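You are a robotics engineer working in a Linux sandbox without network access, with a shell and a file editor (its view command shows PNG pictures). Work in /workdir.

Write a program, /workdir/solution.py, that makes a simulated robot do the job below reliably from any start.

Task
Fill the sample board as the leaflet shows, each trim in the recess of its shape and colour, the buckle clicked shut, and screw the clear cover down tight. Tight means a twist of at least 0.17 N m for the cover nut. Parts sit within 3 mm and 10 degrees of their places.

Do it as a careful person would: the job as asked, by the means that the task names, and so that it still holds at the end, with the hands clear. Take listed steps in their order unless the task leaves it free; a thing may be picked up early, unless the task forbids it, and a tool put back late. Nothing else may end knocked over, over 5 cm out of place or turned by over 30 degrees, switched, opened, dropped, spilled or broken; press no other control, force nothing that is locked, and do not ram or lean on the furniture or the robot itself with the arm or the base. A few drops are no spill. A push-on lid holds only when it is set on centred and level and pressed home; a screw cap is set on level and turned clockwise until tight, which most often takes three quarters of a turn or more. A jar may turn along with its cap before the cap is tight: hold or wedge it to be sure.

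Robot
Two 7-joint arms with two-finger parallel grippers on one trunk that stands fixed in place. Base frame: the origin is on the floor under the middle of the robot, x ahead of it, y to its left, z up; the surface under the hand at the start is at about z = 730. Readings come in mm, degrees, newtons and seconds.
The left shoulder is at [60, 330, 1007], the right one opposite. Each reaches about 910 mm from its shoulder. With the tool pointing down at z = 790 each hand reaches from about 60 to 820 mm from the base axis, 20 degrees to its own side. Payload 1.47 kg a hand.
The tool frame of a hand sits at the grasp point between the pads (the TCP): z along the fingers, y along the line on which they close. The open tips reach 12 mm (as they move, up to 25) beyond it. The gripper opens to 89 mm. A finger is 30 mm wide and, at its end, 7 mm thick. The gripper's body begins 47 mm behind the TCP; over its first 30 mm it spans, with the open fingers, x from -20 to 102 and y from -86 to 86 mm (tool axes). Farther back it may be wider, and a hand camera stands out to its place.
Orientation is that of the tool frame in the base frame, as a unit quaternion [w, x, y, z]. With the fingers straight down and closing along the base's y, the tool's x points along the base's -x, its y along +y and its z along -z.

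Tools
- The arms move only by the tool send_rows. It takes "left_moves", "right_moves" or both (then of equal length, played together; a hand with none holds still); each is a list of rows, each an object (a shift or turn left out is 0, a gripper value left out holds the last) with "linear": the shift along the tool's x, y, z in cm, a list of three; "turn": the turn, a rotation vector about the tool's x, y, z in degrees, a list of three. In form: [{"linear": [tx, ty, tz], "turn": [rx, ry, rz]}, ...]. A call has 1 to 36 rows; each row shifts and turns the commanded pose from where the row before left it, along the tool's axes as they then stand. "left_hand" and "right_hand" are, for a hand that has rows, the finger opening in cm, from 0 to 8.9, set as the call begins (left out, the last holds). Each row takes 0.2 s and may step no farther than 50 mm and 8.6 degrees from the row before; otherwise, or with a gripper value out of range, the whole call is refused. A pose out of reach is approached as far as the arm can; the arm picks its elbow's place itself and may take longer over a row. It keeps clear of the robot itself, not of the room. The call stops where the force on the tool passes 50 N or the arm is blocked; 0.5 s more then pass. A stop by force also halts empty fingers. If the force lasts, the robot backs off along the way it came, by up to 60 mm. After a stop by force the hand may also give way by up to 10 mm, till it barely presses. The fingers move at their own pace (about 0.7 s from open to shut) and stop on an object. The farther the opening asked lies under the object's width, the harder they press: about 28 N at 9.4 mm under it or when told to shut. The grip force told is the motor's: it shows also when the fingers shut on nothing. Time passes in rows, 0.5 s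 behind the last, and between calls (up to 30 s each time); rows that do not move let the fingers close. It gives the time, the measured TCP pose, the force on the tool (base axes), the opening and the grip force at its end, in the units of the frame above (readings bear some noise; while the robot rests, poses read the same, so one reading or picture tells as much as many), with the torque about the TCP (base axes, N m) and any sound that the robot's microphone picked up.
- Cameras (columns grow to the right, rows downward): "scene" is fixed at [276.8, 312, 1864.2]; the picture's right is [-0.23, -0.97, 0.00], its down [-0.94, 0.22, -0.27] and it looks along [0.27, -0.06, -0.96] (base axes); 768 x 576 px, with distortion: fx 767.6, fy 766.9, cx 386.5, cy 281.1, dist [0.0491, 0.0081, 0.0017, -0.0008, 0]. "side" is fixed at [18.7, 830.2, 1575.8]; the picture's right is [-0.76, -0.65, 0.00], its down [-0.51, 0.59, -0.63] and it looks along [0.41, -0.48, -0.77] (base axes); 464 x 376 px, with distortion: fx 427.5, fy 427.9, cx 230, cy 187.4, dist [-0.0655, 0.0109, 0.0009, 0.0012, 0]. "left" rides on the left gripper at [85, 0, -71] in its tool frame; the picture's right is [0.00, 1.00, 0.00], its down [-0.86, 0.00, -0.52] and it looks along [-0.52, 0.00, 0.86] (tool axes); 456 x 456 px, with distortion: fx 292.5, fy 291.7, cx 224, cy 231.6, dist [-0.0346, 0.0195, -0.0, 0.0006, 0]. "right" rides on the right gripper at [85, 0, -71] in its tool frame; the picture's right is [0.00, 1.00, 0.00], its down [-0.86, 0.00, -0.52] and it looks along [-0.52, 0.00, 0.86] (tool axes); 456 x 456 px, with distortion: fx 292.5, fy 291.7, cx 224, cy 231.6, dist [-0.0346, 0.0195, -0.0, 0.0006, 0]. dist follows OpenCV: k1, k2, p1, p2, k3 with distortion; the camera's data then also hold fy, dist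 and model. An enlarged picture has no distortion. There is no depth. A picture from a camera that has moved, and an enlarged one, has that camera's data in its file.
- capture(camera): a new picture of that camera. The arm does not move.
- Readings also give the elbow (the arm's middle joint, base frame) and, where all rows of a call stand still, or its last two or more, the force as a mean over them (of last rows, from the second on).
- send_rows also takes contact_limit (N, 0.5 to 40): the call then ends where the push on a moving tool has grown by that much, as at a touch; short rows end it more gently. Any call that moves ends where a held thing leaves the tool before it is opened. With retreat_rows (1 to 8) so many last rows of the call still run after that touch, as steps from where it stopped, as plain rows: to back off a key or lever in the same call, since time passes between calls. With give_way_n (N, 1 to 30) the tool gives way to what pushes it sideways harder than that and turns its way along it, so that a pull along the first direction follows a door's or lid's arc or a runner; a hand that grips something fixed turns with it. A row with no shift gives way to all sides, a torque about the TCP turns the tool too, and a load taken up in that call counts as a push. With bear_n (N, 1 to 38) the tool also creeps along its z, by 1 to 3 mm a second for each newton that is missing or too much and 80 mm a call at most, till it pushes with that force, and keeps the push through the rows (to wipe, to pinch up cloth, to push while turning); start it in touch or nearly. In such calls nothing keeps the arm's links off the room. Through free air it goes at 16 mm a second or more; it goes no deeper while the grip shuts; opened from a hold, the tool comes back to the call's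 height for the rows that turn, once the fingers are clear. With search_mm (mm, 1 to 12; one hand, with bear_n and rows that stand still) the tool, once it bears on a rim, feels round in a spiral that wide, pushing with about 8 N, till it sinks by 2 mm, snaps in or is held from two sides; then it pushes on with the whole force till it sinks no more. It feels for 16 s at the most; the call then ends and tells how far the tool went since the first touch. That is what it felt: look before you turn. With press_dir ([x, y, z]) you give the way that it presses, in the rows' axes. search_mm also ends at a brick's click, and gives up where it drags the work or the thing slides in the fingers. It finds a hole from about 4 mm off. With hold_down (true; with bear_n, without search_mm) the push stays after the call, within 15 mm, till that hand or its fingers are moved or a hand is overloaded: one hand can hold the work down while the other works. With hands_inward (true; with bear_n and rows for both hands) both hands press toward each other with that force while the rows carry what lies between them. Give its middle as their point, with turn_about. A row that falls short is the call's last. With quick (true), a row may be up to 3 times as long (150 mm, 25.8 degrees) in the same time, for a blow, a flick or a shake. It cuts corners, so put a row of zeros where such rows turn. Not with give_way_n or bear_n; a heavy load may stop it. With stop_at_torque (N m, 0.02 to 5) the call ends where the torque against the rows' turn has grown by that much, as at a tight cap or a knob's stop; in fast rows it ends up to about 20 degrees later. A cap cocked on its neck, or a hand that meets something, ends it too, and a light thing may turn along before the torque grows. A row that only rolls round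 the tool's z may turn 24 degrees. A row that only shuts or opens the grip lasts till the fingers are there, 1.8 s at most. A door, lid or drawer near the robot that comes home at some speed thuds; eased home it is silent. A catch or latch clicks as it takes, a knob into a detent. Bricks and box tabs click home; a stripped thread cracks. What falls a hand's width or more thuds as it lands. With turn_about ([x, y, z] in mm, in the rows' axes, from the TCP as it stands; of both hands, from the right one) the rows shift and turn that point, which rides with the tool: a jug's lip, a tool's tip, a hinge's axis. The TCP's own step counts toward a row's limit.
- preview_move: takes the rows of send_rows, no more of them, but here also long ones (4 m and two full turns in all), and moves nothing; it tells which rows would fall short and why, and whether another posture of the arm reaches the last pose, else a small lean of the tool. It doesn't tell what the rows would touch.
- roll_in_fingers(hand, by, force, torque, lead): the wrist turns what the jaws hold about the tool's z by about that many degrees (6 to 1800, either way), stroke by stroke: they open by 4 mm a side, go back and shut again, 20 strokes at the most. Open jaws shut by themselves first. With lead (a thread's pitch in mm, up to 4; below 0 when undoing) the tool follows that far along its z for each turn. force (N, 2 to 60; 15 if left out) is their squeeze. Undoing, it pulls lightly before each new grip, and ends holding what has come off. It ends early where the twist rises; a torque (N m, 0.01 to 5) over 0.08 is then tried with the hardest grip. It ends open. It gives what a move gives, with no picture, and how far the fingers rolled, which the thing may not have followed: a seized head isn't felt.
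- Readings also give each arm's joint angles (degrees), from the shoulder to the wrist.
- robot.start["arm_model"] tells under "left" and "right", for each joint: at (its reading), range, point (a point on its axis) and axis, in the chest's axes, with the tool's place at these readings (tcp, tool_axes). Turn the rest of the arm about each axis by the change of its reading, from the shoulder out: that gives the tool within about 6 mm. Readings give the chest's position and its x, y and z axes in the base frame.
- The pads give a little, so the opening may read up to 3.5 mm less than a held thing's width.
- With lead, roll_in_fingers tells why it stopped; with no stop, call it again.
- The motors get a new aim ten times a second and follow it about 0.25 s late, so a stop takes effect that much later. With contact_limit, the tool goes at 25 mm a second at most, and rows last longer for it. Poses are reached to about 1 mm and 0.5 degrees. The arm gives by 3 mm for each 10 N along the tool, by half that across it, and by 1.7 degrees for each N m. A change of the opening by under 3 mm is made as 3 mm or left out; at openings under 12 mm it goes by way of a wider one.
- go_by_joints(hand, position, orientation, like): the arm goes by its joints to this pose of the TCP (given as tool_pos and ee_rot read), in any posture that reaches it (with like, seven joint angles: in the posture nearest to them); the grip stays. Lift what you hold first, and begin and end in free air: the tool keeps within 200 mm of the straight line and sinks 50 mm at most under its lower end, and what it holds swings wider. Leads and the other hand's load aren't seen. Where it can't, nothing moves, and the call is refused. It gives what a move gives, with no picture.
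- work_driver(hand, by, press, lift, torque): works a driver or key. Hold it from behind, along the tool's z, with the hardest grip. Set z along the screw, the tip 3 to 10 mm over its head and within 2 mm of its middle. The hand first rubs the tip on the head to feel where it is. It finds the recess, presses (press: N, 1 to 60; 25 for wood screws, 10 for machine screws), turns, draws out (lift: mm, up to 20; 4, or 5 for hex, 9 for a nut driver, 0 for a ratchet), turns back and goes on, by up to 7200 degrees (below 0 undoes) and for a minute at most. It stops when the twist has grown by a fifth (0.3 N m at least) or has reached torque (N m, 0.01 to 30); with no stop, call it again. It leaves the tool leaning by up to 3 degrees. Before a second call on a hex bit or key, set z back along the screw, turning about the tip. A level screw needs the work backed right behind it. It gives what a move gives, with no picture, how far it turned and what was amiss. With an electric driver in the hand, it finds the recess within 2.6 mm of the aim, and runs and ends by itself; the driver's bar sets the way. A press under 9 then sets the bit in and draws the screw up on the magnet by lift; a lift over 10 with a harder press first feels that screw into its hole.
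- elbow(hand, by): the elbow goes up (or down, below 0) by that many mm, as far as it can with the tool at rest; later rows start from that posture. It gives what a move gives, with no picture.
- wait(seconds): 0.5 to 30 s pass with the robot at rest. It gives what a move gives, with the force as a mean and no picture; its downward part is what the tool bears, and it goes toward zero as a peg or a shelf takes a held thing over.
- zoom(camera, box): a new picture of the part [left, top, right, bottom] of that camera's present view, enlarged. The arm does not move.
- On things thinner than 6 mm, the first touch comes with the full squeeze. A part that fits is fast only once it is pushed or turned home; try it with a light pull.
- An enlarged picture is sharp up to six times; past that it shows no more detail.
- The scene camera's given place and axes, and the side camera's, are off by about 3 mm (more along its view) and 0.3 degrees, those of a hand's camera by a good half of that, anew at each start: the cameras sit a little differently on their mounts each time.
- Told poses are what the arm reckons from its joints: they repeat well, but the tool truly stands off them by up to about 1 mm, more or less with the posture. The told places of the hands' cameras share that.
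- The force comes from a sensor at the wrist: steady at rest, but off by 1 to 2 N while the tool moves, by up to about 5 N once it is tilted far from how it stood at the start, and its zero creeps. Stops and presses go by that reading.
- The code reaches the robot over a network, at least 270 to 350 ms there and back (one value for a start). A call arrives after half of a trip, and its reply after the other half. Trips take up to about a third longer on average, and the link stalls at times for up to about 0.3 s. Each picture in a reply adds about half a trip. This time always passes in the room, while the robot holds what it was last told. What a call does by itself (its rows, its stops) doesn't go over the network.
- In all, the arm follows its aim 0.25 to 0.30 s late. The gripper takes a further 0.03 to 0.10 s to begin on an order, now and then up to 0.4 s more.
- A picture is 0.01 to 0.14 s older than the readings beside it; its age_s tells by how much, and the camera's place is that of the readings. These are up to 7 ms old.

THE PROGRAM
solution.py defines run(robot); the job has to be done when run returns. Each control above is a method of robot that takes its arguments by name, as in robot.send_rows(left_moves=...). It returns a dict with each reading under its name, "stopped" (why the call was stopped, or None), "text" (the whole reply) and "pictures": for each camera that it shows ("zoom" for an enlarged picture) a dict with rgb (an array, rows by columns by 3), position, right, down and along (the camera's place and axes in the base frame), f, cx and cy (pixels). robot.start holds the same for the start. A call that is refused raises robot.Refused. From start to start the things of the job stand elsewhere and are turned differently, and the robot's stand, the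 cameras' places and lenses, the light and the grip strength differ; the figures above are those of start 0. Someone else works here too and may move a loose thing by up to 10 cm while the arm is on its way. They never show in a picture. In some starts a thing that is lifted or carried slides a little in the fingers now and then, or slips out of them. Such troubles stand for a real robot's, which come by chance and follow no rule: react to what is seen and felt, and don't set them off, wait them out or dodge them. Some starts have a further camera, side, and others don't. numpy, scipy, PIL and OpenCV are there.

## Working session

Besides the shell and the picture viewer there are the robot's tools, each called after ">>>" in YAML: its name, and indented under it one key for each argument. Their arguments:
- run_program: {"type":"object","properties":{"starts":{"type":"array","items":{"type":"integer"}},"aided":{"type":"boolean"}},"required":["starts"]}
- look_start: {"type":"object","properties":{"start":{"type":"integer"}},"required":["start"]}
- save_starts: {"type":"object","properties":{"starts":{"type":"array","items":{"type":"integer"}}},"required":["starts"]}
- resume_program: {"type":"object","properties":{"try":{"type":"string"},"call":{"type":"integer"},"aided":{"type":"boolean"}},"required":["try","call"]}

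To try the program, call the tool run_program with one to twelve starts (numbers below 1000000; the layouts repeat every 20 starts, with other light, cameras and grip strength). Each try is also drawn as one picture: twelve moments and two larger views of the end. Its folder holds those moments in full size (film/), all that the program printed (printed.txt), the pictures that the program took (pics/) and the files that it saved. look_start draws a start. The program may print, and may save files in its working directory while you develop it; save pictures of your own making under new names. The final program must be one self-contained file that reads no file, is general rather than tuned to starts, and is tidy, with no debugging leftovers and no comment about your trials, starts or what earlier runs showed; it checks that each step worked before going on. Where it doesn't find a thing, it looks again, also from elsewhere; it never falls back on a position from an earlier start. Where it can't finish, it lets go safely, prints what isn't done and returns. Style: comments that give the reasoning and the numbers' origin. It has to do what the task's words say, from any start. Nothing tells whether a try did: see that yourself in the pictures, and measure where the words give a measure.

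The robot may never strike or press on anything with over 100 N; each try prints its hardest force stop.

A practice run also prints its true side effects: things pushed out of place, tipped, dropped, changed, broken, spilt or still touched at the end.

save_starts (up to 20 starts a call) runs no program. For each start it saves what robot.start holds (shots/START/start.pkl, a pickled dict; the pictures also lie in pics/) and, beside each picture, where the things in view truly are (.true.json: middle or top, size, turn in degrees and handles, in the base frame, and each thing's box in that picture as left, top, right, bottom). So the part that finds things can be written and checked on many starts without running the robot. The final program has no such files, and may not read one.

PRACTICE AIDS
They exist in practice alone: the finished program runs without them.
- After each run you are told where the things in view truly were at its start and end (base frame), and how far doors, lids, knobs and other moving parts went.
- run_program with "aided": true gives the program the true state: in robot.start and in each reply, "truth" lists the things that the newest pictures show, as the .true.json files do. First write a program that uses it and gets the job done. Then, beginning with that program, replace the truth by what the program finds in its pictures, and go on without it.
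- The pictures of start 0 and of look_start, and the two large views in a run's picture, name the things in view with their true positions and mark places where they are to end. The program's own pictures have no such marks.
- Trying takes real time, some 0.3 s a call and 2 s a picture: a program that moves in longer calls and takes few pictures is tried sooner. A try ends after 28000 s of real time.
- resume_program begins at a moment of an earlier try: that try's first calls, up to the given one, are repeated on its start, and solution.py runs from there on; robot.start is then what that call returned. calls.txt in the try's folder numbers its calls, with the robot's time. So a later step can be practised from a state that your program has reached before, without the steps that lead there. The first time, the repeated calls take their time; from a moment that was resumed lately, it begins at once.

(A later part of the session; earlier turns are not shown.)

```bash
cd /workdir && cat src/f_handler.py
```

```text
# ---------------------------------------------------------------- handling

class Handler:
    """Looks for things, takes them up and puts them down."""

    def __init__(self, robot):
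        self.arms = [Arm(robot, side) for side in ("left", "right")]
        self.cameras = [Camera(robot, name) for name in ("scene", "side")
                        if name in robot.start["pictures"]]
        self.bench = Bench()
        self.ready = self.gap_widened = False

    @property
    def fitter(self):
        return self.arms[0]

    def get_ready(self):
        bench, scene = self.bench, self.cameras[0]
        for arm in self.arms:
            plain = arm.calibrate() > 0.85
            arm.unfold(arm.rest)
            if not plain:
                arm.calibrate()     # now against another background
        self.survey()
        self.arms.sort(key=lambda arm: norm(bench.board[:2, 3] - arm.linkage.shoulder))
        # The board, measured by the hand, shows how far the scene camera's told pose is off.
        view = scene.look(bench.board[:3, 3], 200)
        as_told = refine([view], BOARD, bench.board, (9, 9, 4, 0, 0, 3), 4.0)
        self.fitter.true_up(self.measure_board(), bench.board)
        if as_told.support > 0.5:
            scene.error = scene.error @ inv(view.pose) @ bench.board @ inv(as_told.pose) @ view.pose
        for thing in bench.known():
            thing.forget()
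        self.ready = True

    def overviews(self):
        """Pictures of the table: from the fixed cameras, then from each hand as it sweeps round."""
        for camera in self.cameras:
            yield camera.overview(3)
        for arm in self.arms:
            inward = -np.sign(arm.linkage.shoulder[1])
            for heading, distance in ((-20, 400), (15, 330), (50, 400), (35, 580), (5, 560)):
                self.travel(arm, arm.linkage.from_polar(inward * heading, distance, 230, 180), WIDE_OPEN)
                yield arm.look()

    def survey(self, wanted=None):
        """See what has moved, and go on looking until the board and a wanted thing are found."""
        bench = self.bench
        self.stand_back()
        for count, view in enumerate(self.overviews()):
            if count == 0:
                bench.recheck(view)
            bench.survey(view)
            if not bench.is_laid_out():
                continue
            if wanted and wanted.pose is None and wanted is not bench.cover:
                wanted.pose = bench.guess_place(view, wanted)
            if wanted is None or wanted.pose is not None:
                return
        if not bench.is_laid_out():
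            raise Setback("the board or the rack is nowhere to be seen")
        wanted.not_at.clear()
        raise Setback(f"the {wanted.name} is nowhere to be seen")

    def stand_back(self, but=None):
        for arm in self.arms:
            if arm is not but and apart(arm.aim, arm.rest) > 10:
                try:
                    self.pass_over(arm, arm.rest)
                finally:
                    if arm.pose[2, 3] > 200:
                        arm.unfold(arm.rest)

    def travel(self, arm, goal, gap=None):
        self.stand_back(but=None if arm.wound_up() and not arm.hold and apart(arm.aim, goal) > 150 else arm)
        if apart(arm.aim, arm.rest) < 10:
            with suppress(arm.robot.Refused):
                arm.set_out(goal)
        self.pass_over(arm, goal, gap)
        arm.raise_elbow()

    def pass_over(self, arm, goal, gap=None):
        """Go to a pose with 12 mm to spare over all things, and no higher, in case the load slips."""
        heights = widen(self.bench.heights(arm.hold and arm.hold.thing), 12)
        outline = np.vstack([hand_points(round(arm.gap)), hand_points(round(gap or arm.gap))])
        if arm.hold:
            outline = np.vstack([outline, apply(arm.hold.pose, arm.hold.thing.shape.points)])
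        route = arm.route(arm.aim, goal)
        # Each stretch is tried at five places, and both its ends rise to what it needs.
        needs = np.array([max(pose[2, 3] + 12 - self.bench.headroom(heights, apply(pose, outline))
                              for pose in (between(first, last, share) for share in np.linspace(0, 1, 5)))
                          for first, last in zip(route, route[1:])])
        needs = np.maximum(np.r_[needs[0], needs], np.r_[needs, needs[-1]])
        arch = np.minimum(np.maximum.accumulate(needs), np.maximum.accumulate(needs[::-1])[::-1])
        route = [shift(z=max(z - pose[2, 3], 0)) @ pose for pose, z in zip(route, arch)]
        if gap is not None and route[0][2, 3] > arm.aim[2, 3] + 8:
            arm.move(route.pop(0))      # the fingers must not move while they are down among things
        if not arm.move(*route, goal, gap=gap) or norm((inv(goal) @ arm.pose)[:3, 3]) > 6:
            self.feel_hold(arm)
            raise Setback(f"the {arm.side} hand did not get where it should")

    def hover(self, arm, tool):
        """A pose 45 mm back along the fingers, or higher where things stand in the way."""
        pose = tool @ shift(z=-45)
        room = self.bench.headroom(widen(self.bench.heights(), 10), apply(pose, hand_points(round(arm.gap))))
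        return shift(z=max(8 - room, 0)) @ pose

    def two_views(self, arm, tool, point, radius, gap=None, leaving=False):
        """Pictures of a place from two rolls of the wrist, 70 degrees apart, which give depth."""
        aside = tool @ turn(z=70 if arm.linkage.polar(tool)[3] > 180 else -70)
        views = []
        for pose in (tool, aside) if leaving else (aside, tool):
            self.travel(arm, self.hover(arm, pose), gap)
            views.append(arm.look(point, radius))
        return views

    def wide_views(self, pose, height):
        """Pictures of a large thing from two opposite sides, in which the camera's tilt cancels."""
        arm, views = self.fitter, []
        for roll in (270, 90) if arm.linkage.polar(arm.aim)[3] > 180 else (90, 270):
            self.travel(arm, arm.over(pose, height, roll), WIDE_OPEN)
            views.append(arm.look())
        return views

    def measure_board(self):
        board = shift(z=-self.bench.board[2, 3]) @ self.bench.board
        views = self.wide_views(board, 190)
        fits = [refine_around([view], BOARD, board, 12, (9, 9, 1, 0, 0, 3), 3.0) for view in views]
        if min(fit.support for fit in fits) < 0.55:
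            raise Setback("the board is not where it was")
        self.bench.move_board(between(fits[0].pose, fits[1].pose, 0.5))
        return views

    def locate(self, arm, thing, views):
        """Find a thing's exact pose near where it is thought to lie; in doubt, look from behind too."""
        def search(views):
            for view in views:
                view.slabs = [(hull(solid), solid[:, 2].max()) for solid in self.bench.slabs()]
            return find_nearby([view.without(others) for view in views], shape, thing.colour, thing.pose)

        shape = thing.shape
        others = [solid for other in self.bench.known(thing) for solid in other.solids
                  if other.top > thing.middle[2] and other in self.bench.parts]
        fit = search(views)
        behind = arm.over(thing.pose, 30, np.clip((arm.linkage.polar(arm.aim)[3] + 180) % 360, 20, 340))
        if fit.support < 0.62 and arm.reaches(behind):
            views = views + self.two_views(arm, behind, thing.middle, shape.radius + 35, 70)
            fit = best_of([fit, search(views)])
        # The picture on a recess's floor may pass for a thing, but for one that is sunk in the board.
        lowest = BOARD_TOP - RECESS_DEPTH if self.bench.over_board(fit.pose[:3, 3], shape.radius) else 0
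        if fit.support < 0.52 or apply(fit.pose, shape.points)[:, 2].min() < lowest - 3:
            thing.lose()
        thing.pose = fit.pose
        if shape is TOGGLE and not overturned(thing):
            thing.pose = cross_hole(views, thing.pose)

    def seize(self, arm, thing, grasp):
        """Come down round a thing, see that it is still there, and shut the jaws."""
        shape = KNOB if thing.shape is COVER else thing.shape
        height = np.ptp(apply(thing.pose, shape.points)[:, 2])
        self.travel(arm, shift(z=height + 8) @ grasp.tool, grasp.gap)
        arm.move(grasp.tool, pace=4, contact_limit=4)
        if arm.pose[2, 3] > grasp.tool[2, 3] + 2.5:
            raise Setback(f"the fingers met something beside the {thing.name}")
        view = arm.look(apply(thing.pose, shape.middle), shape.radius + 6)
        fit = refine_around([view], shape, thing.pose, 2, (3, 3, 0.2, 0, 0, 0 if shape.round else 3), 1.0)
        if fit.support < 0.35:
            thing.lose()
        arm.grip(0)
        arm.hold = Hold(thing, squared(shape, inv(arm.pose) @ fit.pose), grasp.width)

    def take(self, arm, thing, grasp):
        self.seize(arm, thing, grasp)
        thing.not_at.clear()
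        arm.rise(15, pace=5)
        self.feel_hold(arm)

    def feel_hold(self, arm):
        if arm.hold and not arm.has_hold():
            raise Setback(f"the {arm.hold.thing.name} has slipped")

    def see_hold(self, arm):
        """Measure how the held thing sits; gives the picture."""
        shape = arm.hold.thing.shape
        if shape is COVER:
            view = arm.look()
            fit = fit_held_cover(view, arm.pose, arm.carried())
        else:
            view = arm.look(apply(arm.carried(), shape.middle), shape.radius + 8)
            view.blind[:] = False
            fit = fit_held_part(view, arm.pose, arm.carried(), shape, arm.gap)
        self.feel_hold(arm)
        if fit.support < 0.4:
            raise Setback(f"the {arm.hold.thing.name} has slid in the fingers")
        arm.hold = arm.hold._replace(pose=inv(arm.pose) @ fit.pose)
        return view

    def lower(self, arm, pose, above=6.0, push=3.0):
        """Bring the held thing down to a pose, the last few mm slowly; tell how high it stops."""
        if arm.aim[2, 3] < arm.bringing(pose)[2, 3] + above - 1:
            arm.rise(2.5)
        arm.move(shift(z=above) @ arm.bringing(pose), pace=5, contact_limit=6)
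        self.feel_hold(arm)
        arm.move(shift(z=-2.5) @ arm.bringing(pose), pace=1, contact_limit=push)
        self.feel_hold(arm)
        return arm.carried()[2, 3] - pose[2, 3]

    def ease_in(self, pose, step, slack, **how):
        """Lower the held thing into its place, and a step aside if it lands on the rim.

        The jaws centre it, so it is likeliest off along the pads.
        """
        for nudge in ((0, 0), (-1, 0), (1, 0), (0, 1), (0, -1), (-2, 0), (2, 0), (0, 0)):
            if self.lower(self.fitter, shift(*self.fitter.aim[:2, :2] @ nudge * step) @ pose, **how) < slack:
                return True
        return False

    def put_aside(self, arm, goal):
        thing = arm.hold.thing
        self.travel(arm, shift(z=15) @ arm.bringing(goal))
        self.lower(arm, goal)
        arm.release()
        arm.rise(30)
        rest = 90 * round(tilt_of(goal) / 90) if thing.shape.round else 0
        thing.pose = thing.shape.resting(*thing.middle[:2], 0, bearing(goal[:3, 2]) if rest else yaw_of(goal), rest)

    def fetch(self, thing, seat):
        """Get a thing into the fitter's hand, held so that it can go to a place on the board.

        Gives that place, turned half round if this suits the wrist better and looks the same.
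        """
        planner, measured, seen_closely = Planner(self.bench, *self.arms), None, False
        for _ in range(20):
            arm, part, grasp, goal = (planner.next_carry(thing, self.bench.board @ seat, seen_closely)
                                      or planner.mere_look(thing))
            part.failed.append(grasp.tool)      # stays on the list if a setback comes between
            if measured != (arm, part):         # each hand grasps only what its own camera has measured
                self.locate(arm, part, self.two_views(arm, grasp.tool, part.middle, part.shape.radius + 20, grasp.gap))
                part.failed.pop()
                measured, seen_closely = (arm, part), seen_closely or part is thing
                continue
            if goal is None:
                part.failed.clear()
                part.lose("is where no hand can get at it")
            self.take(arm, part, grasp)
            part.failed.clear()
            if self.bench.over_board(goal[:3, 3]):
                return inv(self.bench.board) @ goal
            self.put_aside(arm, goal)
            measured = None
        raise Setback(f"the {thing.name} could not be got ready")

    def empty_hands(self):
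        """Put down what a hand still holds: the cover where it came from, a part on the bare table."""
        for arm in self.arms:
            if arm.hold is None:
                continue
            thing = arm.hold.thing
            if arm.gap > 1.5:
                pose, spots = thing.pose, list(filter(arm.has_handy, self.bench.free_spots(thing)))
                if spots and thing.shape is not COVER:
                    pose = shift(*spots[0] - thing.middle[:2], -thing.floor) @ pose
                with suppress(Setback):
                    self.pass_over(arm, shift(z=20) @ arm.bringing(pose))
                    arm.rise(-25, pace=2, contact_limit=3)
                arm.grip(arm.gap + RELEASE)
            thing.pose, arm.hold = arm.carried(), None
            thing.forget()

    def squarely(self, pose, yaws):
        """The hand straight down at a pose, at the one of two yaws that is easiest on the wrist."""
        return min((pose @ turn(z=yaw) @ DOWN for yaw in yaws),
                   key=lambda tool: abs(self.fitter.linkage.polar(tool)[3] - 180))

    def widen_gap(self, thing):
        """Push the board 25 mm from the rack with shut fingers, beside a thing that has fallen between."""
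        arm, board = self.fitter, self.bench.board
        y = apply(inv(board), thing.middle)[1]
        y = -np.sign(y) * max(thing.shape.radius + 25 - abs(y), 0)
        tool = self.squarely(board @ shift(BOARD_HALF[0] + 10, y, BOARD_TOP - 5 + tip_reach(0)), (90, -90))
        self.travel(arm, shift(z=20) @ tool, 0)
        self.gap_widened = True
        if arm.move(tool, pace=3, contact_limit=3):
            arm.move(shift(*-27 * board[:3, 0]) @ tool, pace=3, contact_limit=12)
            arm.move(shift(*3 * board[:3, 0]) @ arm.aim)
```

```bash
cd /workdir && cat src/g_job.py; cat dev/h1.py; cat dev/sub.py
```

```text
# ---------------------------------------------------------------- the job

TRIES = 12          # setbacks after which a thing is given up
TIGHT = 0.19        # N m: the 0.17 that is asked, and 0.02 for the sensor's noise
NUT_GRIP = 6 + tip_reach(NUT.width)     # the TCP over a nut's foot, with the tips on its knurl


def is_over_seat(shape, off):
    """The task allows 3 mm and 10 degrees; a third of that is kept for errors of measurement."""
    return norm(off[:2, 3]) < 2 and abs(wrap(yaw_of(off), 180 if shape.round else 360)) < 6


def sits_home(shape, off):
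    """Whether a trim is down in its recess.  On the rim, one side at least lies 3 mm too high."""
    highest = apply(off, shape.points * (1, 1, 0))[:, 2].max()
    return is_over_seat(shape, off) and highest < 1.5 and tilt_of(off) < 6


def fit_in_recess(views, shape, seat):
    freedom = (3, 3, 2, 6, 6, 0 if shape.round else 6)
    return best_of(refine(views, shape, shift(z=z) @ seat, freedom, 1.5, edges=proud_edges) for z in (0, 2))


class Job(Handler):
    """The leaflet's steps.  Each one checks its own result and raises Setback if it is wanting."""

    def __init__(self, robot):
        super().__init__(robot)
        bench = self.bench
        self.troubles = (Setback, robot.Refused)
        # For each thing, its step and what has to be done before it.
        self.steps = {trim: (self.seat_trim, []) for trim in bench.trims}
        self.steps[bench.plug] = self.shut_buckle, [bench.socket]
        self.steps[bench.cover] = self.lay_cover, bench.trims + [bench.plug]
        self.steps.update({nut: (self.screw_down, [bench.cover]) for nut in bench.nuts})

    def next_thing(self):
        for thing, (_, before) in self.steps.items():
            if not thing.done and thing.setbacks < TRIES and all(other.done for other in before):
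                return thing
        return None

    def work(self):
        upset = True
        while thing := self.next_thing():
            try:
                if not self.ready:
                    self.get_ready()
                if upset or thing.pose is None:
                    self.empty_hands()
                    self.survey(thing)
                if thing.setbacks and self.bench.in_gap(thing) and not self.gap_widened:
                    self.widen_gap(thing)
                    self.survey(thing)
                self.steps[thing][0](thing)
                thing.done, upset = True, False
            except self.troubles as trouble:
                print(f"Setback with the {thing.name}: {trouble}.")
                thing.setbacks, upset = thing.setbacks + 1, True

    def finish(self):
        for tidy_up in (self.empty_hands, self.stand_back):
            with suppress(*self.troubles):
                tidy_up()
        undone = [thing.name for thing in self.steps if not thing.done]
        print(f"Not done: {', '.join(undone)}." if undone else "The board is filled and its cover is tight.")

    # ---- trims

    def is_seated(self, trim, tool=None):
        """Look closely at a trim that is in its recess or on it."""
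        arm, bench = self.fitter, self.bench
        trim.pose = bench.board @ trim.seat
        views = self.two_views(arm, arm.over(trim.pose, 30) if tool is None else tool, trim.middle, 60,
                               60 if tool is None else None, leaving=True)
        bench.track_board(views)
        seat = bench.board @ trim.seat
        fit = fit_in_recess(views, trim.shape, seat)
        if fit.support < 0.58:      # an empty recess has under half of its trim's edges
            self.locate(arm, trim, views)
            return False
        trim.pose = cross_hole(views, fit.pose) if trim.shape is TOGGLE else fit.pose
        trim.placed = trim.done = sits_home(trim.shape, inv(seat) @ trim.pose)
        return trim.done

    def bring_over(self, seat, height):
        """Hold a thing over a place on the board and measure both from there, so that errors cancel."""
        arm = self.fitter
        self.travel(arm, shift(z=height) @ arm.bringing(self.bench.board @ seat))
        view = arm.look(apply(self.bench.board @ seat, (0, 0, 3)), 70)
        self.bench.track_board([view], arm.hold.thing.shape.at(arm.carried()))
        self.see_hold(arm)

    def seat_trim(self, trim):
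        arm, bench = self.fitter, self.bench
        self.uncover()
        if apart(trim.pose, bench.board @ trim.seat) < 3 and self.is_seated(trim):
            return
        for _ in range(3):
            trim.seat = self.fetch(trim, trim.seat)
            self.bring_over(trim.seat, 18)
            # The rim stops it 3 mm up; finger tips that hold it low stop it on the way down.
            tips = inv(arm.hold.pose)[2, 3] - tip_reach(arm.gap)
            slack = np.clip(RECESS_DEPTH - tips / 2, 1.5, 2.4)
            self.ease_in(bench.board @ trim.seat, 0.6, slack)
            arm.release()
            if self.is_seated(trim, arm.aim) or self.slide_off_rim(trim) or self.slide_off_rim(trim):
                return
        raise Setback("it does not go into its recess")

    def slide_off_rim(self, trim):
        """Move a trim that hangs on the rim toward its low side; True if it then sits."""
        arm, off = self.fitter, inv(self.bench.board @ trim.seat) @ trim.pose
        if not (is_over_seat(trim.shape, off) and tilt_of(off) > 2):
            return False
        for grasp in Planner(self.bench, *self.arms).with_room(trim, square_grasps(trim)):
            if arm.reaches(grasp.tool):
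                self.seize(arm, trim, grasp)
                arm.move(shift(*1.3 * trim.pose[:2, 2] / norm(trim.pose[:2, 2])) @ arm.aim @ turn(z=wrap(yaw_of(off), 180)), pace=0.5)
                arm.release()
                return self.is_seated(trim, arm.aim)
        return False

    def check_trims(self):
        """Later work may have disturbed a trim: look over them all, and closer where in doubt."""
        bench = self.bench
        views, doubtful = self.measure_board(), []
        for trim in bench.trims:
            fit = fit_in_recess(views, trim.shape, trim.pose)
            if fit.support < 0.55 or not sits_home(trim.shape, inv(trim.pose) @ fit.pose):
                doubtful.append(trim)
        for trim in doubtful:
            trim.placed = trim.done = False
            self.seat_trim(trim)
        if doubtful:
            self.measure_board()

    # ---- the buckle

    def plug_offset(self):
        """How far the plug's middle stands from the socket's, as measured."""
        arm, socket, plug = self.fitter, self.bench.socket, self.bench.plug
        buckle = socket.pose @ shift(15, 0, 5)
        views = self.two_views(arm, arm.over(buckle, 25, arm.linkage.polar(arm.aim)[3]), buckle[:3, 3], 60, 70, True)
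        self.bench.track_board(views)
        found = fit_in_recess(views, SOCKET, socket.pose)
        views = [view.without([apply(found.pose, SOCKET.points)], 0.3) for view in views]
        fit = best_of(refine(views, PLUG, found.pose @ shift(out) @ PLUG_HOME, (3, 1, 0.3, 0, 0, 3), 1.5,
                             found.pose[:3, :3]) for out in range(0, 32, 2))
        if min(found.support, fit.support) < 0.5:
            plug.lose()
        plug.pose = fit.pose
        return (inv(found.pose) @ fit.pose)[0, 3]

    def start_plug(self, plug):
        """Lay the plug before the mouth, where the board sets its height, and slide it in."""
        arm, bench = self.fitter, self.bench
        before = bench.socket.seat @ shift(SOCKET_HALF + PLUG_HALF + 3, 0, RECESS_DEPTH)
        self.fetch(plug, before)
        self.bring_over(before, 18)
        self.lower(arm, bench.board @ before, above=12)
        arm.release()
        # The edges of the half-shut fingers push its head; the prongs start to bend 2.5 mm from home.
        behind = bench.board @ before @ shift(PLUG_HALF + 15.5 + 4, 0, 2.5 + tip_reach(14))
        tool = self.squarely(behind, (0, 180))
        self.travel(arm, shift(z=12) @ tool, 14)
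        if not arm.move(tool, pace=4, contact_limit=4):
            raise Setback("the fingers met something behind the plug")
        arm.move(shift(*-behind[:3, 0] * (4 + apart(before, plug.seat) - 2.5)) @ tool, pace=3, contact_limit=3)
        plug.pose, plug.placed = bench.board @ plug.seat, True

    def shut_buckle(self, plug):
        """A push would slide the light board away, so the jaws squeeze the buckle end to end."""
        arm, socket = self.fitter, self.bench.socket
        if not plug.placed:
            self.start_plug(plug)
        length = self.plug_offset() + SOCKET_HALF + PLUG_HALF
        shut = PLUG_HOME[0, 3] + SOCKET_HALF + PLUG_HALF
        if length > WIDE_OPEN - 6:
            plug.placed = False
            raise Setback("it did not enter the socket")

        def spanning(gap):
            """The finger at the socket's tail stays in place as the gap shrinks."""
            return self.squarely(socket.pose @ shift(gap / 2 - SOCKET_HALF, 0, RECESS_DEPTH + 2 + tip_reach(gap)),
                                 (90, -90))

        self.travel(arm, shift(z=20) @ spanning(length), length + 8)
        if not arm.move(spanning(length), pace=3, contact_limit=5):
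            raise Setback("the fingers met something beside the buckle")
        arm.sounds = ""
        for gap in np.arange(length, shut, -3):
            arm.move(spanning(gap), gap=gap)
        arm.move(spanning(shut), gap=shut - SQUEEZE)
        arm.send([arm.aim] * 3)
        arm.grip(length + 8)
        # Unless they catch, the prongs push the plug out again by 1 to 2.5 mm.
        if self.plug_offset() > PLUG_HOME[0, 3] + (1.0 if "snap" in arm.sounds else 0.35):
            raise Setback("the buckle did not click")
        self.is_seated(socket)

    # ---- the cover

    def measure_cover(self):
        cover = self.bench.cover
        views = self.wide_views(cover.pose, 160)
        fit = plainer(*(refine_around(views, COVER, cover.pose, 10, freedom, 3.0)
                        for freedom in ((9, 9, 9, 0, 0, 5), ANY_WAY)))
        if fit.support < 0.5:
            cover.lose()
        cover.pose = fit.pose

    def carry_cover(self, goal):
        """Bring the cover 20 mm over a pose, or over its half turn, which looks the same; gives which."""
        arm, cover, width = self.fitter, self.bench.cover, KNOB.width
        self.measure_cover()
        # With the hand along the cover, its camera sees three sides of the frame.
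        grasp = shift(z=KNOB.free + tip_reach(width)) @ DOWN
        ways = [(cover.pose @ turn(z=first), goal @ turn(z=last))
                for first, last in itertools.product((0, 180), repeat=2)]
        ways = [way for way in ways if all(arm.reaches(pose @ grasp) for pose in way)]
        if not ways:
            raise Setback("the hand cannot get at the cover's knob")

        def swing(way):
            heading, _, _, roll = (arm.linkage.polar(way[1] @ grasp) - arm.linkage.polar(way[0] @ grasp))[:4]
            return abs(heading + roll)

        cover.pose, goal = min(ways, key=swing)
        self.take(arm, cover, Grasp(cover.pose @ grasp, width, width + 16, "square"))
        self.travel(arm, shift(z=20) @ arm.bringing(goal))
        return goal

    def uncover(self):
        """A cover that has slipped onto the board goes back while there is work under it."""
        bench, arm = self.bench, self.fitter
        if bench.cover_came_from is not None and bench.covered():
            self.lower(arm, self.carry_cover(bench.cover_came_from))
            arm.release()

    def lay_cover(self, cover):
        arm, bench = self.fitter, self.bench
        if not bench.covered():
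            bench.cover_came_from = cover.pose
        self.check_trims()
        seat = inv(bench.board) @ self.carry_cover(bench.board @ cover.seat)
        # The studs' chamfers catch the holes from 1.9 mm off, which a turn of 0.65 degrees uses up.
        nudges = [turn(z=spin) for spin in (0, 0.5, -0.5, 0, 1, -1)] + [shift(*xy) for xy in arc(1.5, 0, 270, step=90)]
        for nudge in nudges:
            fit = refine([self.see_hold(arm)], BOARD, bench.board, (3, 3, 0.3, 0, 0, 1))
            goal = (fit.pose if fit.support > 0.6 else bench.board) @ seat
            if self.lower(arm, goal @ nudge, above=STUD.height + 3) < 3:
                break
            arm.move(shift(z=20) @ arm.bringing(goal), pace=8)
        else:
            raise Setback("its holes do not find the studs")
        arm.release()
        self.measure_cover()
        off = inv(goal) @ cover.pose
        if norm(off[:2, 3]) > 4 or off[2, 3] > 3.5 or tilt_of(off) > 1.2:
            raise Setback("it does not lie on the posts")
        cover.placed = True

    # ---- the nuts

    def set_on_stud(self, nut):
        arm, bench = self.fitter, self.bench
        seat = self.fetch(nut, nut.seat)
        stud = bench.board @ seat @ shift(z=-COVER_THICK)
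        self.travel(arm, arm.bringing(stud @ shift(z=STUD.height + 22)))
        fit = refine_around([arm.look(apply(stud, STUD.middle), 20)], STUD, stud, 4, (3, 3, 0.3, 0, 0, 0), 1.0)
        if fit.support < 0.45:
            raise Setback("its stud is not where it was")
        self.see_hold(arm)
        if not self.ease_in(fit.pose @ shift(z=THREAD_START), step=1.0, slack=3, above=8, push=6):
            raise Setback("it does not go over its stud")
        arm.rise(-3, pace=1, contact_limit=6)
        arm.release()
        nut.placed = True

    def free_rolls(self, nut):
        """The longest range of the wrist's roll over a nut in which the hand meets nothing."""
        arm, heights = self.fitter, widen(self.bench.heights(nut), 5)

        def is_free(roll):
            hand = apply(arm.over(nut.pose, NUT_GRIP, roll), hand_points(32))
            return self.bench.headroom(heights, hand) > 0

        runs = [list(rolls) for free, rolls in itertools.groupby(range(335, 34, -10), is_free) if free]
        if max(map(len, runs), default=0) < 9:
            raise Setback("there is no room to turn it")
        return max(runs, key=len)

    def grip_nut(self, nut, roll):
        """Wind the open hand back, measure the nut and grip it on its axis.

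        Gives the twist that the mere grip puts on it.
        """
        arm, views = self.fitter, []
        for stop in (roll - 70, roll):
            arm.roll(arm.linkage.polar(arm.aim)[3] - stop)
            views.append(arm.look(nut.middle, 22))
        fit = best_of(refine(views, NUT, shift(z=z) @ level(*nut.pose[:3, 3], 0), (3, 3, 3, 0, 0, 0))
                      for z in (0, -2, 2, 4))
        if fit.support < 0.5:
            nut.lose()
        nut.pose = fit.pose
        arm.move(arm.over(nut.pose, NUT_GRIP, roll))
        at_rest = arm.moment[2]
        arm.grip(NUT.width - SQUEEZE)
        return arm.moment[2] - at_rest

    def turn_nut(self, angle, pace, torque):
        """Turn the gripped nut and let go; True if the twist rose by that torque on the way."""
        arm = self.fitter
        resisted = not arm.roll(angle, pace, stop_at_torque=float(torque)) and "torque" in arm.stopped
        arm.grip(32)
        return resisted

    def screw_down(self, nut):
        arm = self.fitter
        if not nut.placed:
            self.set_on_stud(nut)
        first, *_, last = self.free_rolls(nut)
        around = arm.over(nut.pose, NUT_GRIP, np.clip(arm.linkage.polar(arm.aim)[3], last, first))
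        if apart(arm.aim, around) > 10 or abs(wrap(yaw_of(arm.aim) - yaw_of(around))) > 10:
            self.travel(arm, shift(z=20) @ around, 32)
        if not arm.move(around, pace=4, gap=32, contact_limit=5):
            raise Setback("the fingers met something beside it")
        seat = self.bench.board @ nut.seat
        # From the thread's start it is 5.5 turns down to the cover.
        for _ in range(10 * 360 // (first - last)):
            self.grip_nut(nut, first)
            height = nut.pose[2, 3] - seat[2, 3]
            if height > 4:
                arm.rise(-1.2)      # about 4 N, for the thread to take
            # Running free, it takes under 0.04 N m.
            if not self.turn_nut(first - last, 20, 0.08):
                continue
            if height > 2.5:
                print(f"The {nut.name} binds too early; turning it back.")
                self.grip_nut(nut, last + 70)
                self.turn_nut(last + 70 - first, 20, 0.3)
                continue
            # The pads slip on the knurl near 0.26 N m, which keeps the thread from harm.
            self.grip_nut(nut, first)
            self.turn_nut(80, 4, 0.3)
            if self.turn_nut(60, 2, max(TIGHT - self.grip_nut(nut, first), 0.05)):
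                return
        raise Setback("it does not come tight")


def run(robot):
    job = Job(robot)
    try:
        job.work()
    finally:
        job.finish()

# ---- dev harness
import pickle, time, os, traceback, sys, functools
np.set_printoptions(precision=2,suppress=True,linewidth=200)
class H: spent={}; f=None; t0=time.time(); n=0; truth={}; clock=0; depth=0; calls=0; job=None
def log(*a):
    if H.f is None: H.f=open('log.txt','w')
    print(f'{H.calls:4d} {H.clock:5.0f}'+' '*H.depth,*a,file=H.f,flush=True)
def show(pose): return 'None' if pose is None else f'{pose[:3,3]} yaw {wrap(yaw_of(pose)):.1f} tilt {tilt_of(pose):.1f}'
def vs_truth(thing,pose):
    if not H.truth or thing.shape in (NUT,PLUG,COVER): return ''
    m=apply(pose,thing.shape.middle); t=min(H.truth,key=lambda t:norm(np.array(t['centre'])-(0,0,730)-m))
    return f"truth err {m-t['centre']+(0,0,730)} {wrap(yaw_of(pose)-t['yaw']+(90 if thing.shape is SOCKET else 0),180):.0f} tilt {t['tilt']}"
class Spy:
    def __init__(s,robot): s.r=robot; s.start=robot.start; s.Refused=robot.Refused
    def __getattr__(s,k):
        def call(**kw):
            t=time.time()
            try: r=getattr(s.r,k)(**kw)
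            except s.Refused as e: log('!! REFUSED',k,e); raise
            H.spent[k]=H.spent.get(k,0)+time.time()-t; H.last=r; H.calls+=1; H.clock=r.get('clock',H.clock)
            if k=='zoom' and r.get('truth'): H.truth=r['truth'] if isinstance(r['truth'],list) else r['truth']['things']
            for l in r['text'].splitlines():
                if 'heard' in l: log('!!',l)
            known=('clock','left_','right_','left joints','right joints','chest','heard','stopped','picture','stops so far')
            odd=[l for l in r['text'].splitlines() if l.strip() and not l.startswith(known)]
            if odd and k=='send_rows' and not r.get('stopped'): log('!! text',odd)
            if r.get('stopped') and not ('contact_limit' in kw or 'stop_at_torque' in kw) or 'left the' in str(r.get('stopped')) or 'passed its limit' in str(r.get('stopped')): log('!! stopped',k,r['stopped'])
            return r
        return call
def hook(cls,name,after=None,before=None):
    f=getattr(cls,name)
    def g(*a,**k):
        b=before(*a,**k) if before else None
        try: r=f(*a,**k)
        except Setback as e:
            if not hasattr(e,"logged"):
                e.logged=1; log('!! SETBACK in',name,e,sups())
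                if name=='pass_over': log('!! goal',show(a[2]),'at',show(a[1].pose),a[1].joints)
            raise
        if after: after(r,b,*a,**k)
        return r
    setattr(cls,name,g)
def keepview(v,b,s,*a,**k):
    H.n+=1; v.n=H.n; os.makedirs('views',exist_ok=True)
    pickle.dump(dict(rgb=cv2.imencode('.png',v.rgb)[1],pose=v.pose,focal=v.focal,centre=v.centre,blind=np.packbits(v.blind),table=v.table,tool=getattr(s,'pose',None),gap=getattr(s,'gap',None),held=s.hold.pose if getattr(s,'hold',None) else None,board=H.job.bench.board,rack=H.job.bench.rack,truth=H.truth,poses={t.name:t.pose for t in H.job.bench.known()}),open(f'views/{H.n}.pkl','wb'))
_best_of=best_of; H.sup=[]
def best_of(fits):
    f=_best_of(fits); fr=sys._getframe(1).f_code.co_name
    if fr not in ('likeliest','<listcomp>'): H.sup.append(round(float(f.support),2))
    return f
def sups(): s,H.sup=H.sup,[]; return f'sup {s[-4:]} view {H.n}'
_print=print
def print(*a,**k):
    _print(*a,**k)
    if 'file' not in k and str(a[0]).strip(): log('!! PRINT',*a)
hook(Arm,'look',keepview); hook(Camera,'overview',lambda v,b,s,n: keepview(v,b,s) if n==3 else None)
hook(Arm,'calibrate',lambda r,b,s: log('cal',s.side,round(r,2),s.camera.error[:3,3]))
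hook(Arm,'raise_elbow',lambda r,b,s: log('elbow',b.round(),'->',s.joints.round()) if b is not s.joints and abs(s.joints[2])>30 else None,lambda s:s.joints)
hook(Arm,'true_up',lambda r,b,s,*a: log('true up',rotation_of(inv(b)@s.camera.error)),lambda s,*a:s.camera.error)
hook(Handler,'__init__',lambda r,b,s,robot: setattr(H,'job',s))
hook(Bench,'recheck',lambda r,b,s,v: log('recheck lost',[t.name for t in b if t.pose is None],'board',s.board is not None),lambda s,v:s.known())
hook(Bench,'survey',lambda r,b,s,v: log('survey',show(s.board),'missing',[p.name for p in s.parts+[s.cover] if p.pose is None],sups()))
hook(Handler,'pass_over'); hook(Handler,'widen_gap',lambda r,b,s,t: log('!! widen',(inv(s.bench.board)@s.fitter.pose)[:3,3],s.fitter.force))
hook(Arm,'set_out',lambda r,b,s,g: log('set out',s.side,s.linkage.polar(s.pose).round(),s.joints.round()))
hook(Handler,'measure_board',lambda r,b,s: log('board',show(s.bench.board),sups()))
hook(Bench,'track_board',lambda r,b,s,*a: log('  track',apply(s.board@inv(b),H.job.fitter.pose[:3,3])-H.job.fitter.pose[:3,3],round(yaw_of(s.board)-yaw_of(b),2),sups()),lambda s,*a:s.board)
hook(Handler,'locate',lambda r,b,s,arm,t,V: log(' locate',t.name,show(t.pose),'moved',t.middle-b,vs_truth(t,t.pose),sups()),lambda s,arm,t,V:t.middle)
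hook(Handler,'seize',lambda r,b,s,arm,t,g: log(' take',t.name,arm.side,g.kind,'polar',arm.linkage.polar(g.tool).round(),'gap',round(g.gap),round(g.width,1),arm.gap,H.last[arm.side+'_grip_force'],'N held',arm.hold.pose[:3,3],'F',arm.force,sups()))
hook(Handler,'take'); hook(Handler,'put_aside',lambda r,b,s,arm,g: log(' aside',show(g)))
hook(Job,'slide_off_rim',lambda r,b,s,t: log('!! slide',r))
hook(Bench,'guess_place',lambda r,b,s,v,t: log('!! guess',t.name,show(r)))
hook(Planner,'mere_look',lambda r,b,s,t: log('!! mere look',t.name,show(t.pose)))
hook(Handler,'see_hold',lambda r,b,s,arm: log('  hold',(arm.hold.pose-b)[:3,3],rotation_of(arm.hold.pose@inv(b)),vs_truth(arm.hold.thing,arm.carried()),sups()),lambda s,arm:arm.hold.pose)
hook(Handler,'lower',lambda r,b,s,arm,pose,*a,**k: log('  lower',(inv(pose)@arm.carried())[:3,3],round(wrap(yaw_of(arm.carried())-yaw_of(pose)),1),'F',arm.force))
hook(Handler,'empty_hands',lambda r,b,s: log('emptied',b) if b else None,lambda s:[(a.hold.thing.name,a.gap) for a in s.arms if a.hold])
hook(Job,'is_seated',lambda r,b,s,t,*a: log('SEATED' if r else '!! NOT seated',t.name,show(inv(s.bench.board@t.seat)@t.pose),vs_truth(t,t.pose),sups()))
hook(Job,'plug_offset',lambda r,b,s: log('plug offset',round(r,2),'gap before',b,show(inv(s.bench.socket.pose)@s.bench.plug.pose),sups()),lambda s:(H.squeezed if hasattr(H,'squeezed') else None))
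hook(Arm,'grip',None,lambda s,g: setattr(H,'squeezed',(s.gap,H.last.get(s.side+'_grip_force'),s.force)))
hook(Job,'start_plug',lambda r,b,s,p: log('pushed',(inv(s.bench.socket.pose)@s.fitter.pose)[:3,3]-(38.3,0,0),s.fitter.force,s.fitter.stopped))
hook(Job,'measure_cover',lambda r,b,s: log('cover',show(s.bench.cover.pose),'rel',show(inv(s.bench.board)@s.bench.cover.pose),sups()))
hook(Job,'grip_nut',lambda r,b,s,n,roll: log('  nut',n.pose[:3,3]-(s.bench.board@n.seat)[:3,3],roll,'preload',round(r,2),s.fitter.gap,sups()))
hook(Job,'turn_nut',lambda r,b,s,*a: log('  turn',a,r,round(b-s.fitter.linkage.polar(s.fitter.pose)[3]),H.squeezed),lambda s,*a:s.fitter.linkage.polar(s.fitter.pose)[3])
hook(Job,'set_on_stud',lambda r,b,s,n: log('on stud',n.pose[:3,3]-(s.bench.board@n.seat)[:3,3],sups()))
for _n in ('seat_trim','shut_buckle','lay_cover','screw_down','check_trims'): hook(Job,_n,lambda r,b,s,*a,_n=_n: log('DONE',_n,*[t.name for t in a]) if _n!='seat_trim' else None)
_fit_in_recess=fit_in_recess
def fit_in_recess(V,shape,seat):
    f=_fit_in_recess(V,shape,seat)
    if sys._getframe(1).f_code.co_name=='check_trims': log('  check',show(inv(seat)@f.pose),round(f.support,2),sits_home(shape,inv(seat)@f.pose))
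    return f
def prepare(job): pass
def run(robot):
    try:
        job=Job(Spy(robot)); prepare(job)
        try: job.work()
        finally: job.finish()
    except Exception: log('!!',traceback.format_exc())
    log('real',round(time.time()-H.t0),{k:round(v) for k,v in H.spent.items()},'cpu',round(time.process_time()))
    _print(' '*3000)
def sub(path, old, new):
    s=open(path).read(); assert s.count(old)==1,(path,old,s.count(old)); open(path,'w').write(s.replace(old,new))
A,B,C,D,E,F,G=['/workdir/src/'+n+'.py' for n in 'a_geometry b_vision c_finding d_arm e_bench f_handler g_job'.split()]
H='/workdir/dev/h1.py'
```

```bash
cd /workdir && cat dev/l2.sh dev/su.sh; ls -d */ | head -20; ls runs 2>/dev/null | tail -5; grep -v "track\|hold\|lower" $(ls -d */028_start61 2>/dev/null)/log.txt | cut -c1-170 | sed -n 1,50p
```

```text
#!/bin/bash
# usage: l2.sh run_start from to [width]
sed 's/  */ /g; s/\[ /[/g; s/ \]/]/g; s/np.float64//g; s/array//g' /workdir/runs/$1/log.txt | awk -v a=$2 -v b=$3 '$1>=a && $1<=b' | grep -v -E "set out|track|elbow|PRINT" | sed 's/survey.*missing/survey/' | cut -c1-${4:-170}
#!/bin/bash
# per thing: counts of setback kinds
for f in /workdir/runs/$1*/log.txt; do echo "== $(basename $(dirname $f))"; grep "PRINT" $f | sed -E 's/^ *([0-9]+) +[0-9]+ !! PRINT (Setback with the )?/\1|/' | awk -F'|' '{k=$2; if(!(k in n)){o[++m]=k; f[k]=$1} n[k]++} END{for(i=1;i<=m;i++) print f[o[i]], n[o[i]]"x", o[i]}' | grep -vE "^[0-9]+ 1x .*has slipped" | sed -E 's/: the [0-9a-z ]*(lock|ring|buckle|socket|plug|toggle|nut) (is|has)/: \2/' | cut -c1-130; grep "force on the tool passed" $f | cut -c1-120; done
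dev/
pics/
runs/
shots/
src/
start0/
028_start69
028_start70
028_start71
029_start64
030_start61
   2     0 cal left 0.99 [ 1.67 -1.35  3.61]
   5     6 cal right 1.0 [-0.37 -0.93 -3.97]
  15    13 recheck lost [] board False
  15    13 survey [413.5  152.17   0.  ] yaw -89.9 tilt 0.0 missing [] sup [0.78, 0.79, 0.72, 0.72] view 5
  18    43 set out left [-27. 396. 320. 180.  -0.   0.] [ 26. -16.   1. 120.   0.  76.  -0.]
  28    56 board [414.69 149.36   0.69] yaw -90.1 tilt 0.0 sup [0.96, 0.97] view 7
  28    56 true up [0.03 0.04 0.03]
  39    66 recheck lost [] board True
  39    66 survey [414.67 149.33   0.  ] yaw -90.1 tilt 0.0 missing [] sup [0.75, 0.78, 0.72, 0.71] view 8
  41   100 set out left [-58. 455. 320. 180.  -0.  -0.] [ 53.  -5.   5. 109.   0.  76.  -0.]
  45   108  locate blue rope lock [298.74 -57.56   0.07] yaw 67.8 tilt 0.0 moved [0.44 0.02 0.07] truth err [-0.26 -0.56 -0.38] -0 tilt 0 sup [0.11, 0.19, 0.79, 0.79] vie
  49   121  take blue rope lock left square polar [-58. 455.  29. 126.   0.   0.] gap 49 37.3 36.9 27.6 N held [-0.29 -0.15 28.68] F [-0.1 -0.1  0.2] sup [0.87] view 11
  60   143 SEATED blue rope lock [ 0.07 -0.05 -0.62] yaw 0.3 tilt 1.8 truth err [-1.16 -1.36 -1.01] -1 tilt 0 sup [0.78] view 15
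  64   154  locate green rope lock [ 260.72 -337.37   -0.42] yaw -152.0 tilt 0.0 moved [ 0.51  0.14 -0.42] truth err [-1.28 -0.37 -0.87] 0 tilt 0 sup [0.09, 0.18, 0.74, 0
  68   164  take green rope lock left rough polar [-73. 697.  24. 176.   0.   0.] gap 54 42.4 42.4 28.2 N held [-0.02  0.05 24.95] F [-0.2 -0.2  0.3] sup [0.86] view 18
  74   176  aside [ 245. -280.    0.] yaw -72.5 tilt 0.0
  78   186  locate green rope lock [ 245.78 -280.97   -0.42] yaw -58.8 tilt 0.0 moved [ 0.29 -0.73 -0.42] truth err [-1.22 -0.97 -0.87] -1 tilt 0 sup [0.09, 0.12, 0.78, 0
  82   196  take green rope lock left square polar [-72. 637.  28. 284.  -0.  -0.] gap 54 42.1 42.0 27.4 N held [-7.13  0.   27.62] F [ 0.2 -0.2  0.2] sup [0.83] view 21
  88   206  aside [ 245. -280.    0.] yaw -73.1 tilt 0.0
  92   216  locate green rope lock [ 245.41 -280.62   -0.17] yaw -73.3 tilt 0.0 moved [ 0.07 -0.29 -0.17] truth err [-1.59 -0.62 -0.62] -0 tilt 0 sup [0.09, 0.17, 0.78, 0
  96   225  take green rope lock left square polar [-73. 638.  28. 270.  -0.   0.] gap 54 42.1 41.6 27.5 N held [-0.16 -0.   28.03] F [ 0.1 -0.1  0.2] sup [0.84] view 24
 102   235  aside [ 245. -280.    0.] yaw -73.1 tilt 0.0
 106   244  locate green rope lock [ 244.58 -281.02   -0.21] yaw -73.2 tilt 0.0 moved [-0.61 -0.34 -0.21] truth err [-1.42 -1.02 -0.66] -0 tilt 0 sup [0.1, 0.17, 0.77, 0.
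 110   254  take green rope lock left square polar [-73. 638.  28. 269.  -0.   0.] gap 54 42.1 42.0 27.8 N held [-7.53  0.   28.37] F [0.1 0.2 0.3] sup [0.85] view 27
 116   264  aside [ 245. -280.    0.] yaw -73.1 tilt 0.0
 120   273  locate green rope lock [ 245.49 -280.07   -0.43] yaw -72.5 tilt 0.0 moved [ 0.43 -0.13 -0.43] truth err [-1.51 -1.07 -0.88] -1 tilt 0 sup [0.1, 0.17, 0.77, 0.
 124   283  take green rope lock left square polar [-73. 638.  28. 271.  -0.  -0.] gap 54 42.1 42.0 28.2 N held [-0.62  0.   27.96] F [ 0.1 -0.1  0.3] sup [0.84] view 30
 130   293  aside [ 245. -280.    0.] yaw -73.1 tilt 0.0
 134   303  locate green rope lock [ 245.79 -280.08   -0.38] yaw -72.5 tilt 0.0 moved [ 0.49  0.11 -0.38] truth err [-1.21 -0.08 -0.83] 1 tilt 0 sup [0.1, 0.17, 0.77, 0.7
 138   312  take green rope lock left square polar [-73. 638.  28. 271.  -0.  -0.] gap 54 42.1 42.0 28.0 N held [-0.3  -0.   28.79] F [ 0.2 -0.2  0.7] sup [0.86] view 33
 144   322  aside [ 245. -280.    0.] yaw -73.1 tilt 0.0
 148   332  locate green rope lock [ 244.77 -280.58   -0.31] yaw -74.3 tilt 0.0 moved [-0.09 -0.09 -0.31] truth err [-1.23 -0.58 -0.76] -0 tilt 0 sup [0.1, 0.17, 0.78, 0.
 152   340  take green rope lock left square polar [-73. 638.  28. 269.  -0.   0.] gap 54 42.1 42.0 28.4 N held [-0.14  0.   28.25] F [-0.2 -0.3  0.6] sup [0.86] view 36
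 158   350  aside [ 245. -280.    0.] yaw -73.1 tilt 0.0
 162   360  locate green rope lock [ 245.41 -280.24   -0.54] yaw -72.7 tilt 0.0 moved [-0.01 -0.41 -0.54] truth err [-1.59 -0.24 -0.99] -1 tilt 0 sup [0.1, 0.17, 0.78, 0.
 166   370  take green rope lock left square polar [-73. 638.  27. 270.  -0.  -0.] gap 54 42.1 41.6 28.0 N held [-0.16 -0.   27.69] F [-0.2 -0.3  0.8] sup [0.84] view 39
 172   380  aside [ 245. -280.    0.] yaw -73.1 tilt 0.0
 176   389  locate green rope lock [ 245.32 -280.72   -0.43] yaw -73.8 tilt 0.0 moved [ 0.26 -0.24 -0.43] truth err [-1.68 -0.72 -0.88] -1 tilt 0 sup [0.1, 0.16, 0.78, 0.
 180   399  take green rope lock left square polar [-73. 638.  28. 269.  -0.   0.] gap 54 42.1 41.6 27.9 N held [-0.03  0.   27.77] F [ 0.  -0.5  0.8] sup [0.84] view 42
 186   409  aside [ 245. -280.    0.] yaw -73.1 tilt 0.0
 190   418  locate green rope lock [ 244.98 -280.43   -0.38] yaw -73.8 tilt 0.0 moved [ 0.11  0.13 -0.38] truth err [-1.02 -0.43 -0.83] -1 tilt 0 sup [0.1, 0.17, 0.77, 0.
 194   427  take green rope lock left square polar [-73. 638.  28. 269.  -0.   0.] gap 54 42.1 42.0 27.7 N held [-0.35  0.   27.85] F [ 0.1 -0.8  0.4] sup [0.86] view 45
 200   437  aside [ 245. -280.    0.] yaw -73.1 tilt 0.0
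 200   437 !! SETBACK in seat_trim the green rope lock could not be got ready sup [] view 45
 200   437 !! PRINT Setback with the green rope lock: the green rope lock could not be got ready.
 212   451 recheck lost [] board True
 212   451 survey [414.67 149.33   0.  ] yaw -90.1 tilt 0.0 missing [] sup [0.81, 0.78] view 46
 215   467 set out left [-73. 540. 320. 180.   0.   0.] [71. 12.  3. 88. -0. 80.  0.]
 216   470 !! text ['left hand out of reach, approached as far as the arm can: row 3 (row 3: the arm would meet the other arm; short by 32.0 mm and 2.0 degrees)']
 216   470 !! SETBACK in pass_over the left hand did not get where it should sup [] view 46
```

```bash
cd /workdir && grep -n "cover" runs/028_start63/log.txt | head -5 | cut -c1-60; dev/l2.sh 028_start63 0 9999 200 | grep -A26 "DONE check_trims" | grep -v "check \[" | head -50; cat dev/sl.py
```

```text
152: 410   822 cover [421.33 538.59   1.09] yaw 172.7 tilt 0
153: 414   832  take cover left square polar [ 30. 417.  33.
156: 435   862 !! SETBACK in measure_cover the cover is not 
157: 435   862 !! PRINT Setback with the cover: the cover is
177: 468   913 cover [413.38 247.52  33.63] yaw 79.0 tilt 5.
 400 807 DONE check_trims
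 410 822 cover [421.33 538.59 1.09] yaw 172.7 tilt 0.0 rel [-288.42 6.67 0.09] yaw -97.3 tilt 0.0 sup [0.76, 0.79, 0.82, 0.83] view 131
 414 832 take cover left square polar [30. 417. 33. 323. 0. -0.] gap 40 24.0 23.9 23.6 N held [0.1 0. 32.31] F [-0.5 -0.6 0.4] sup [0.7] view 132
 420 838 hold [0.46 0.12 0.07] [-0.01 -12.8 -12.7] sup [0.96] view 133
 422 847 lower [-0.18 -0.82 -3.39] -0.2 F [0.2 0.4 -0.6]
 435 862 !! SETBACK in measure_cover the cover is not where it was sup [0.18, 0.23] view 135
 446 873 recheck lost [] board True
 446 873 survey [] sup [0.73, 0.91, 0.73] view 136
 458 900 board [415.08 250.17 0.94] yaw -89.9 tilt 0.0 sup [0.84, 0.87] view 138
 468 913 cover [413.38 247.52 33.63] yaw 79.0 tilt 5.5 rel [2.64 -1.7 32.69] yaw 168.9 tilt 5.5 sup [0.73, 0.79, 0.83, 0.86] view 140
 472 928 take cover left square polar [-13. 366. 65. 272. -1. 5.] gap 40 24.0 23.9 23.5 N held [0.01 0. 32.11] F [0.3 -0.3 -0.1] sup [0.68] view 141
 476 939 lower [-0.3 -0.02 0.79] -0.2 F [-0.3 0. -3.2]
--
 516 1018 DONE check_trims
 526 1032 cover [422.03 538.78 1.02] yaw 172.7 tilt 0.1 rel [-288.72 7.26 -0.1] yaw -97.4 tilt 0.1 sup [0.73, 0.74] view 159
 530 1042 take cover left square polar [30. 418. 33. 323. 0. 0.] gap 40 24.0 23.9 23.9 N held [0.24 0. 32.6] F [0.1 -0.1 -0.8] sup [0.7] view 160
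 536 1048 hold [-0.02 0.02 0.16] [0.01 -0.6 -0.] sup [0.73] view 161
 538 1056 lower [-0.42 0.19 -0.32] 0.2 F [0. -0.2 -3.]
 550 1069 cover [415.6 251.04 42.12] yaw -89.8 tilt 0.2 rel [-0.98 0.51 41.01] yaw 0.1 tilt 0.2 sup [0.81, 0.84] view 163
 550 1069 DONE lay_cover cover
 554 1087 !! REFUSED go_by_joints it found no way there; nothing moved
 558 1097 locate far cover nut [237.73 267.08 1.38] yaw 0.3 tilt 2.3 moved [-0.29 0.01 1.37] sup [0.14, 0.19, 0.75, 0.81] view 165
 562 1107 take far cover nut right square polar [73. 623. 30. 93. 0. 0.] gap 34 21.5 22.1 23.6 N held [-8.05 0. 28.25] F [-0.4 -0.3 0.5] sup [0.88] view 166
 566 1115 lower [0.76 -0.21 0.7] 0.1 F [0. 0.1 0.8]
 568 1118 aside [244.78 94.91 0.25] yaw 36.5 tilt 2.2
 577 1145 locate far cover nut [245.71 94.96 0.68] yaw 4.9 tilt 0.0 moved [-0. -0.34 0.68] sup [0.12, 0.19, 0.73, 0.79] view 168
 581 1159 take far cover nut left square polar [-52. 299. 30. 297. -0. -0.] gap 34 21.5 21.3 23.7 N held [0.32 -0. 27.73] F [-0.1 0. -0.7] sup [0.84] view 169
 585 1165 hold [0.04 -0.04 -0.01] [-0.07 -0.48 0.] sup [0.75, 0.91] view 171
 587 1171 lower [0.08 -0.1 0.43] -0.3 F [0.3 -0.5 -1.2]
 589 1174 on stud [-0.12 -0.52 5.77] sup [] view 171
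 596 1182 nut [-0.65 0.07 5.94] 335 preload 0.0 22.1 sup [0.82] view 173
 599 1190 turn (300, 20, 0.08) False 300 (22.1, 23.8, ([1.2, -3.2, -0.1]))
 605 1198 nut [-0.5 -0.08 4.76] 335 preload 0.0 22.1 sup [0.73] view 175
 608 1206 turn (300, 20, 0.08) False 300 (22.1, 23.4, ([-1.8, -0.5, 0.9]))
 614 1214 nut [-0.79 -0.1 3.94] 335 preload 0.0 22.1 sup [0.75] view 177
 616 1222 turn (300, 20, 0.08) False 300 (22.1, 24.1, ([1.4, -0.9, -0.8]))
 622 1231 nut [-0.77 -0.12 3.07] 335 preload -0.01 22.1 sup [0.68] view 179
 624 1240 turn (300, 20, 0.08) False 300 (21.6, 23.4, ([1.1, -0.5, -2.7]))
 630 1248 nut [-0.91 -0.17 2.48] 335 preload 0.01 22.1 sup [0.78] view 181
 632 1255 turn (300, 20, 0.08) False 300 (21.6, 23.9, ([-0.3, -0.1, -1.1]))
import glob,re,sys,numpy as np
num=lambda s:np.array([float(x) for x in re.search(r'\[([^\]]*)\]',s).group(1).split()])
for f in sorted(sum((glob.glob(f'runs/{p}*/log.txt') for p in sys.argv[1:]),[])):
    L=open(f).read().splitlines(); took=None; loc=None
    for i,l in enumerate(L):
        if ' locate ' in l and 'SETBACK' not in l: loc=num(l)
        if re.search(r' take .* (left|right) ',l): took=l
        if 'emptied' in l and re.search(r', (0\.\d|1\.\d)\)',l) and not any('DROP' in x for x in L[i-6:i]):
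            name=re.search(r"\('([^']*)'",l).group(1); g=[x for x in L[i-4:i] if '!! goal' in x]; at=num(g[0].split(' at ')[1]) if g else None
            row=[re.search(r'row (\d+)',x).group(1) for x in L[i-6:i] if 'left the tool' in x]
            nx=next((x for x in L[i:] if f'locate {name}' in x and 'SETB' not in x),None)
            print(f[5:16],name[:14].ljust(14),'row',*row,'dt',int(l.split()[1])-int(took.split()[1]),'gone',None if at is None else round(np.linalg.norm((at-loc)[:2])),'at',None if at is None else at.round(),'->',nx and ((num(nx)-(0 if at is None else at*(1,1,0))).round().tolist(),re.search(r'tilt (\S+)',nx).group(1)))
```

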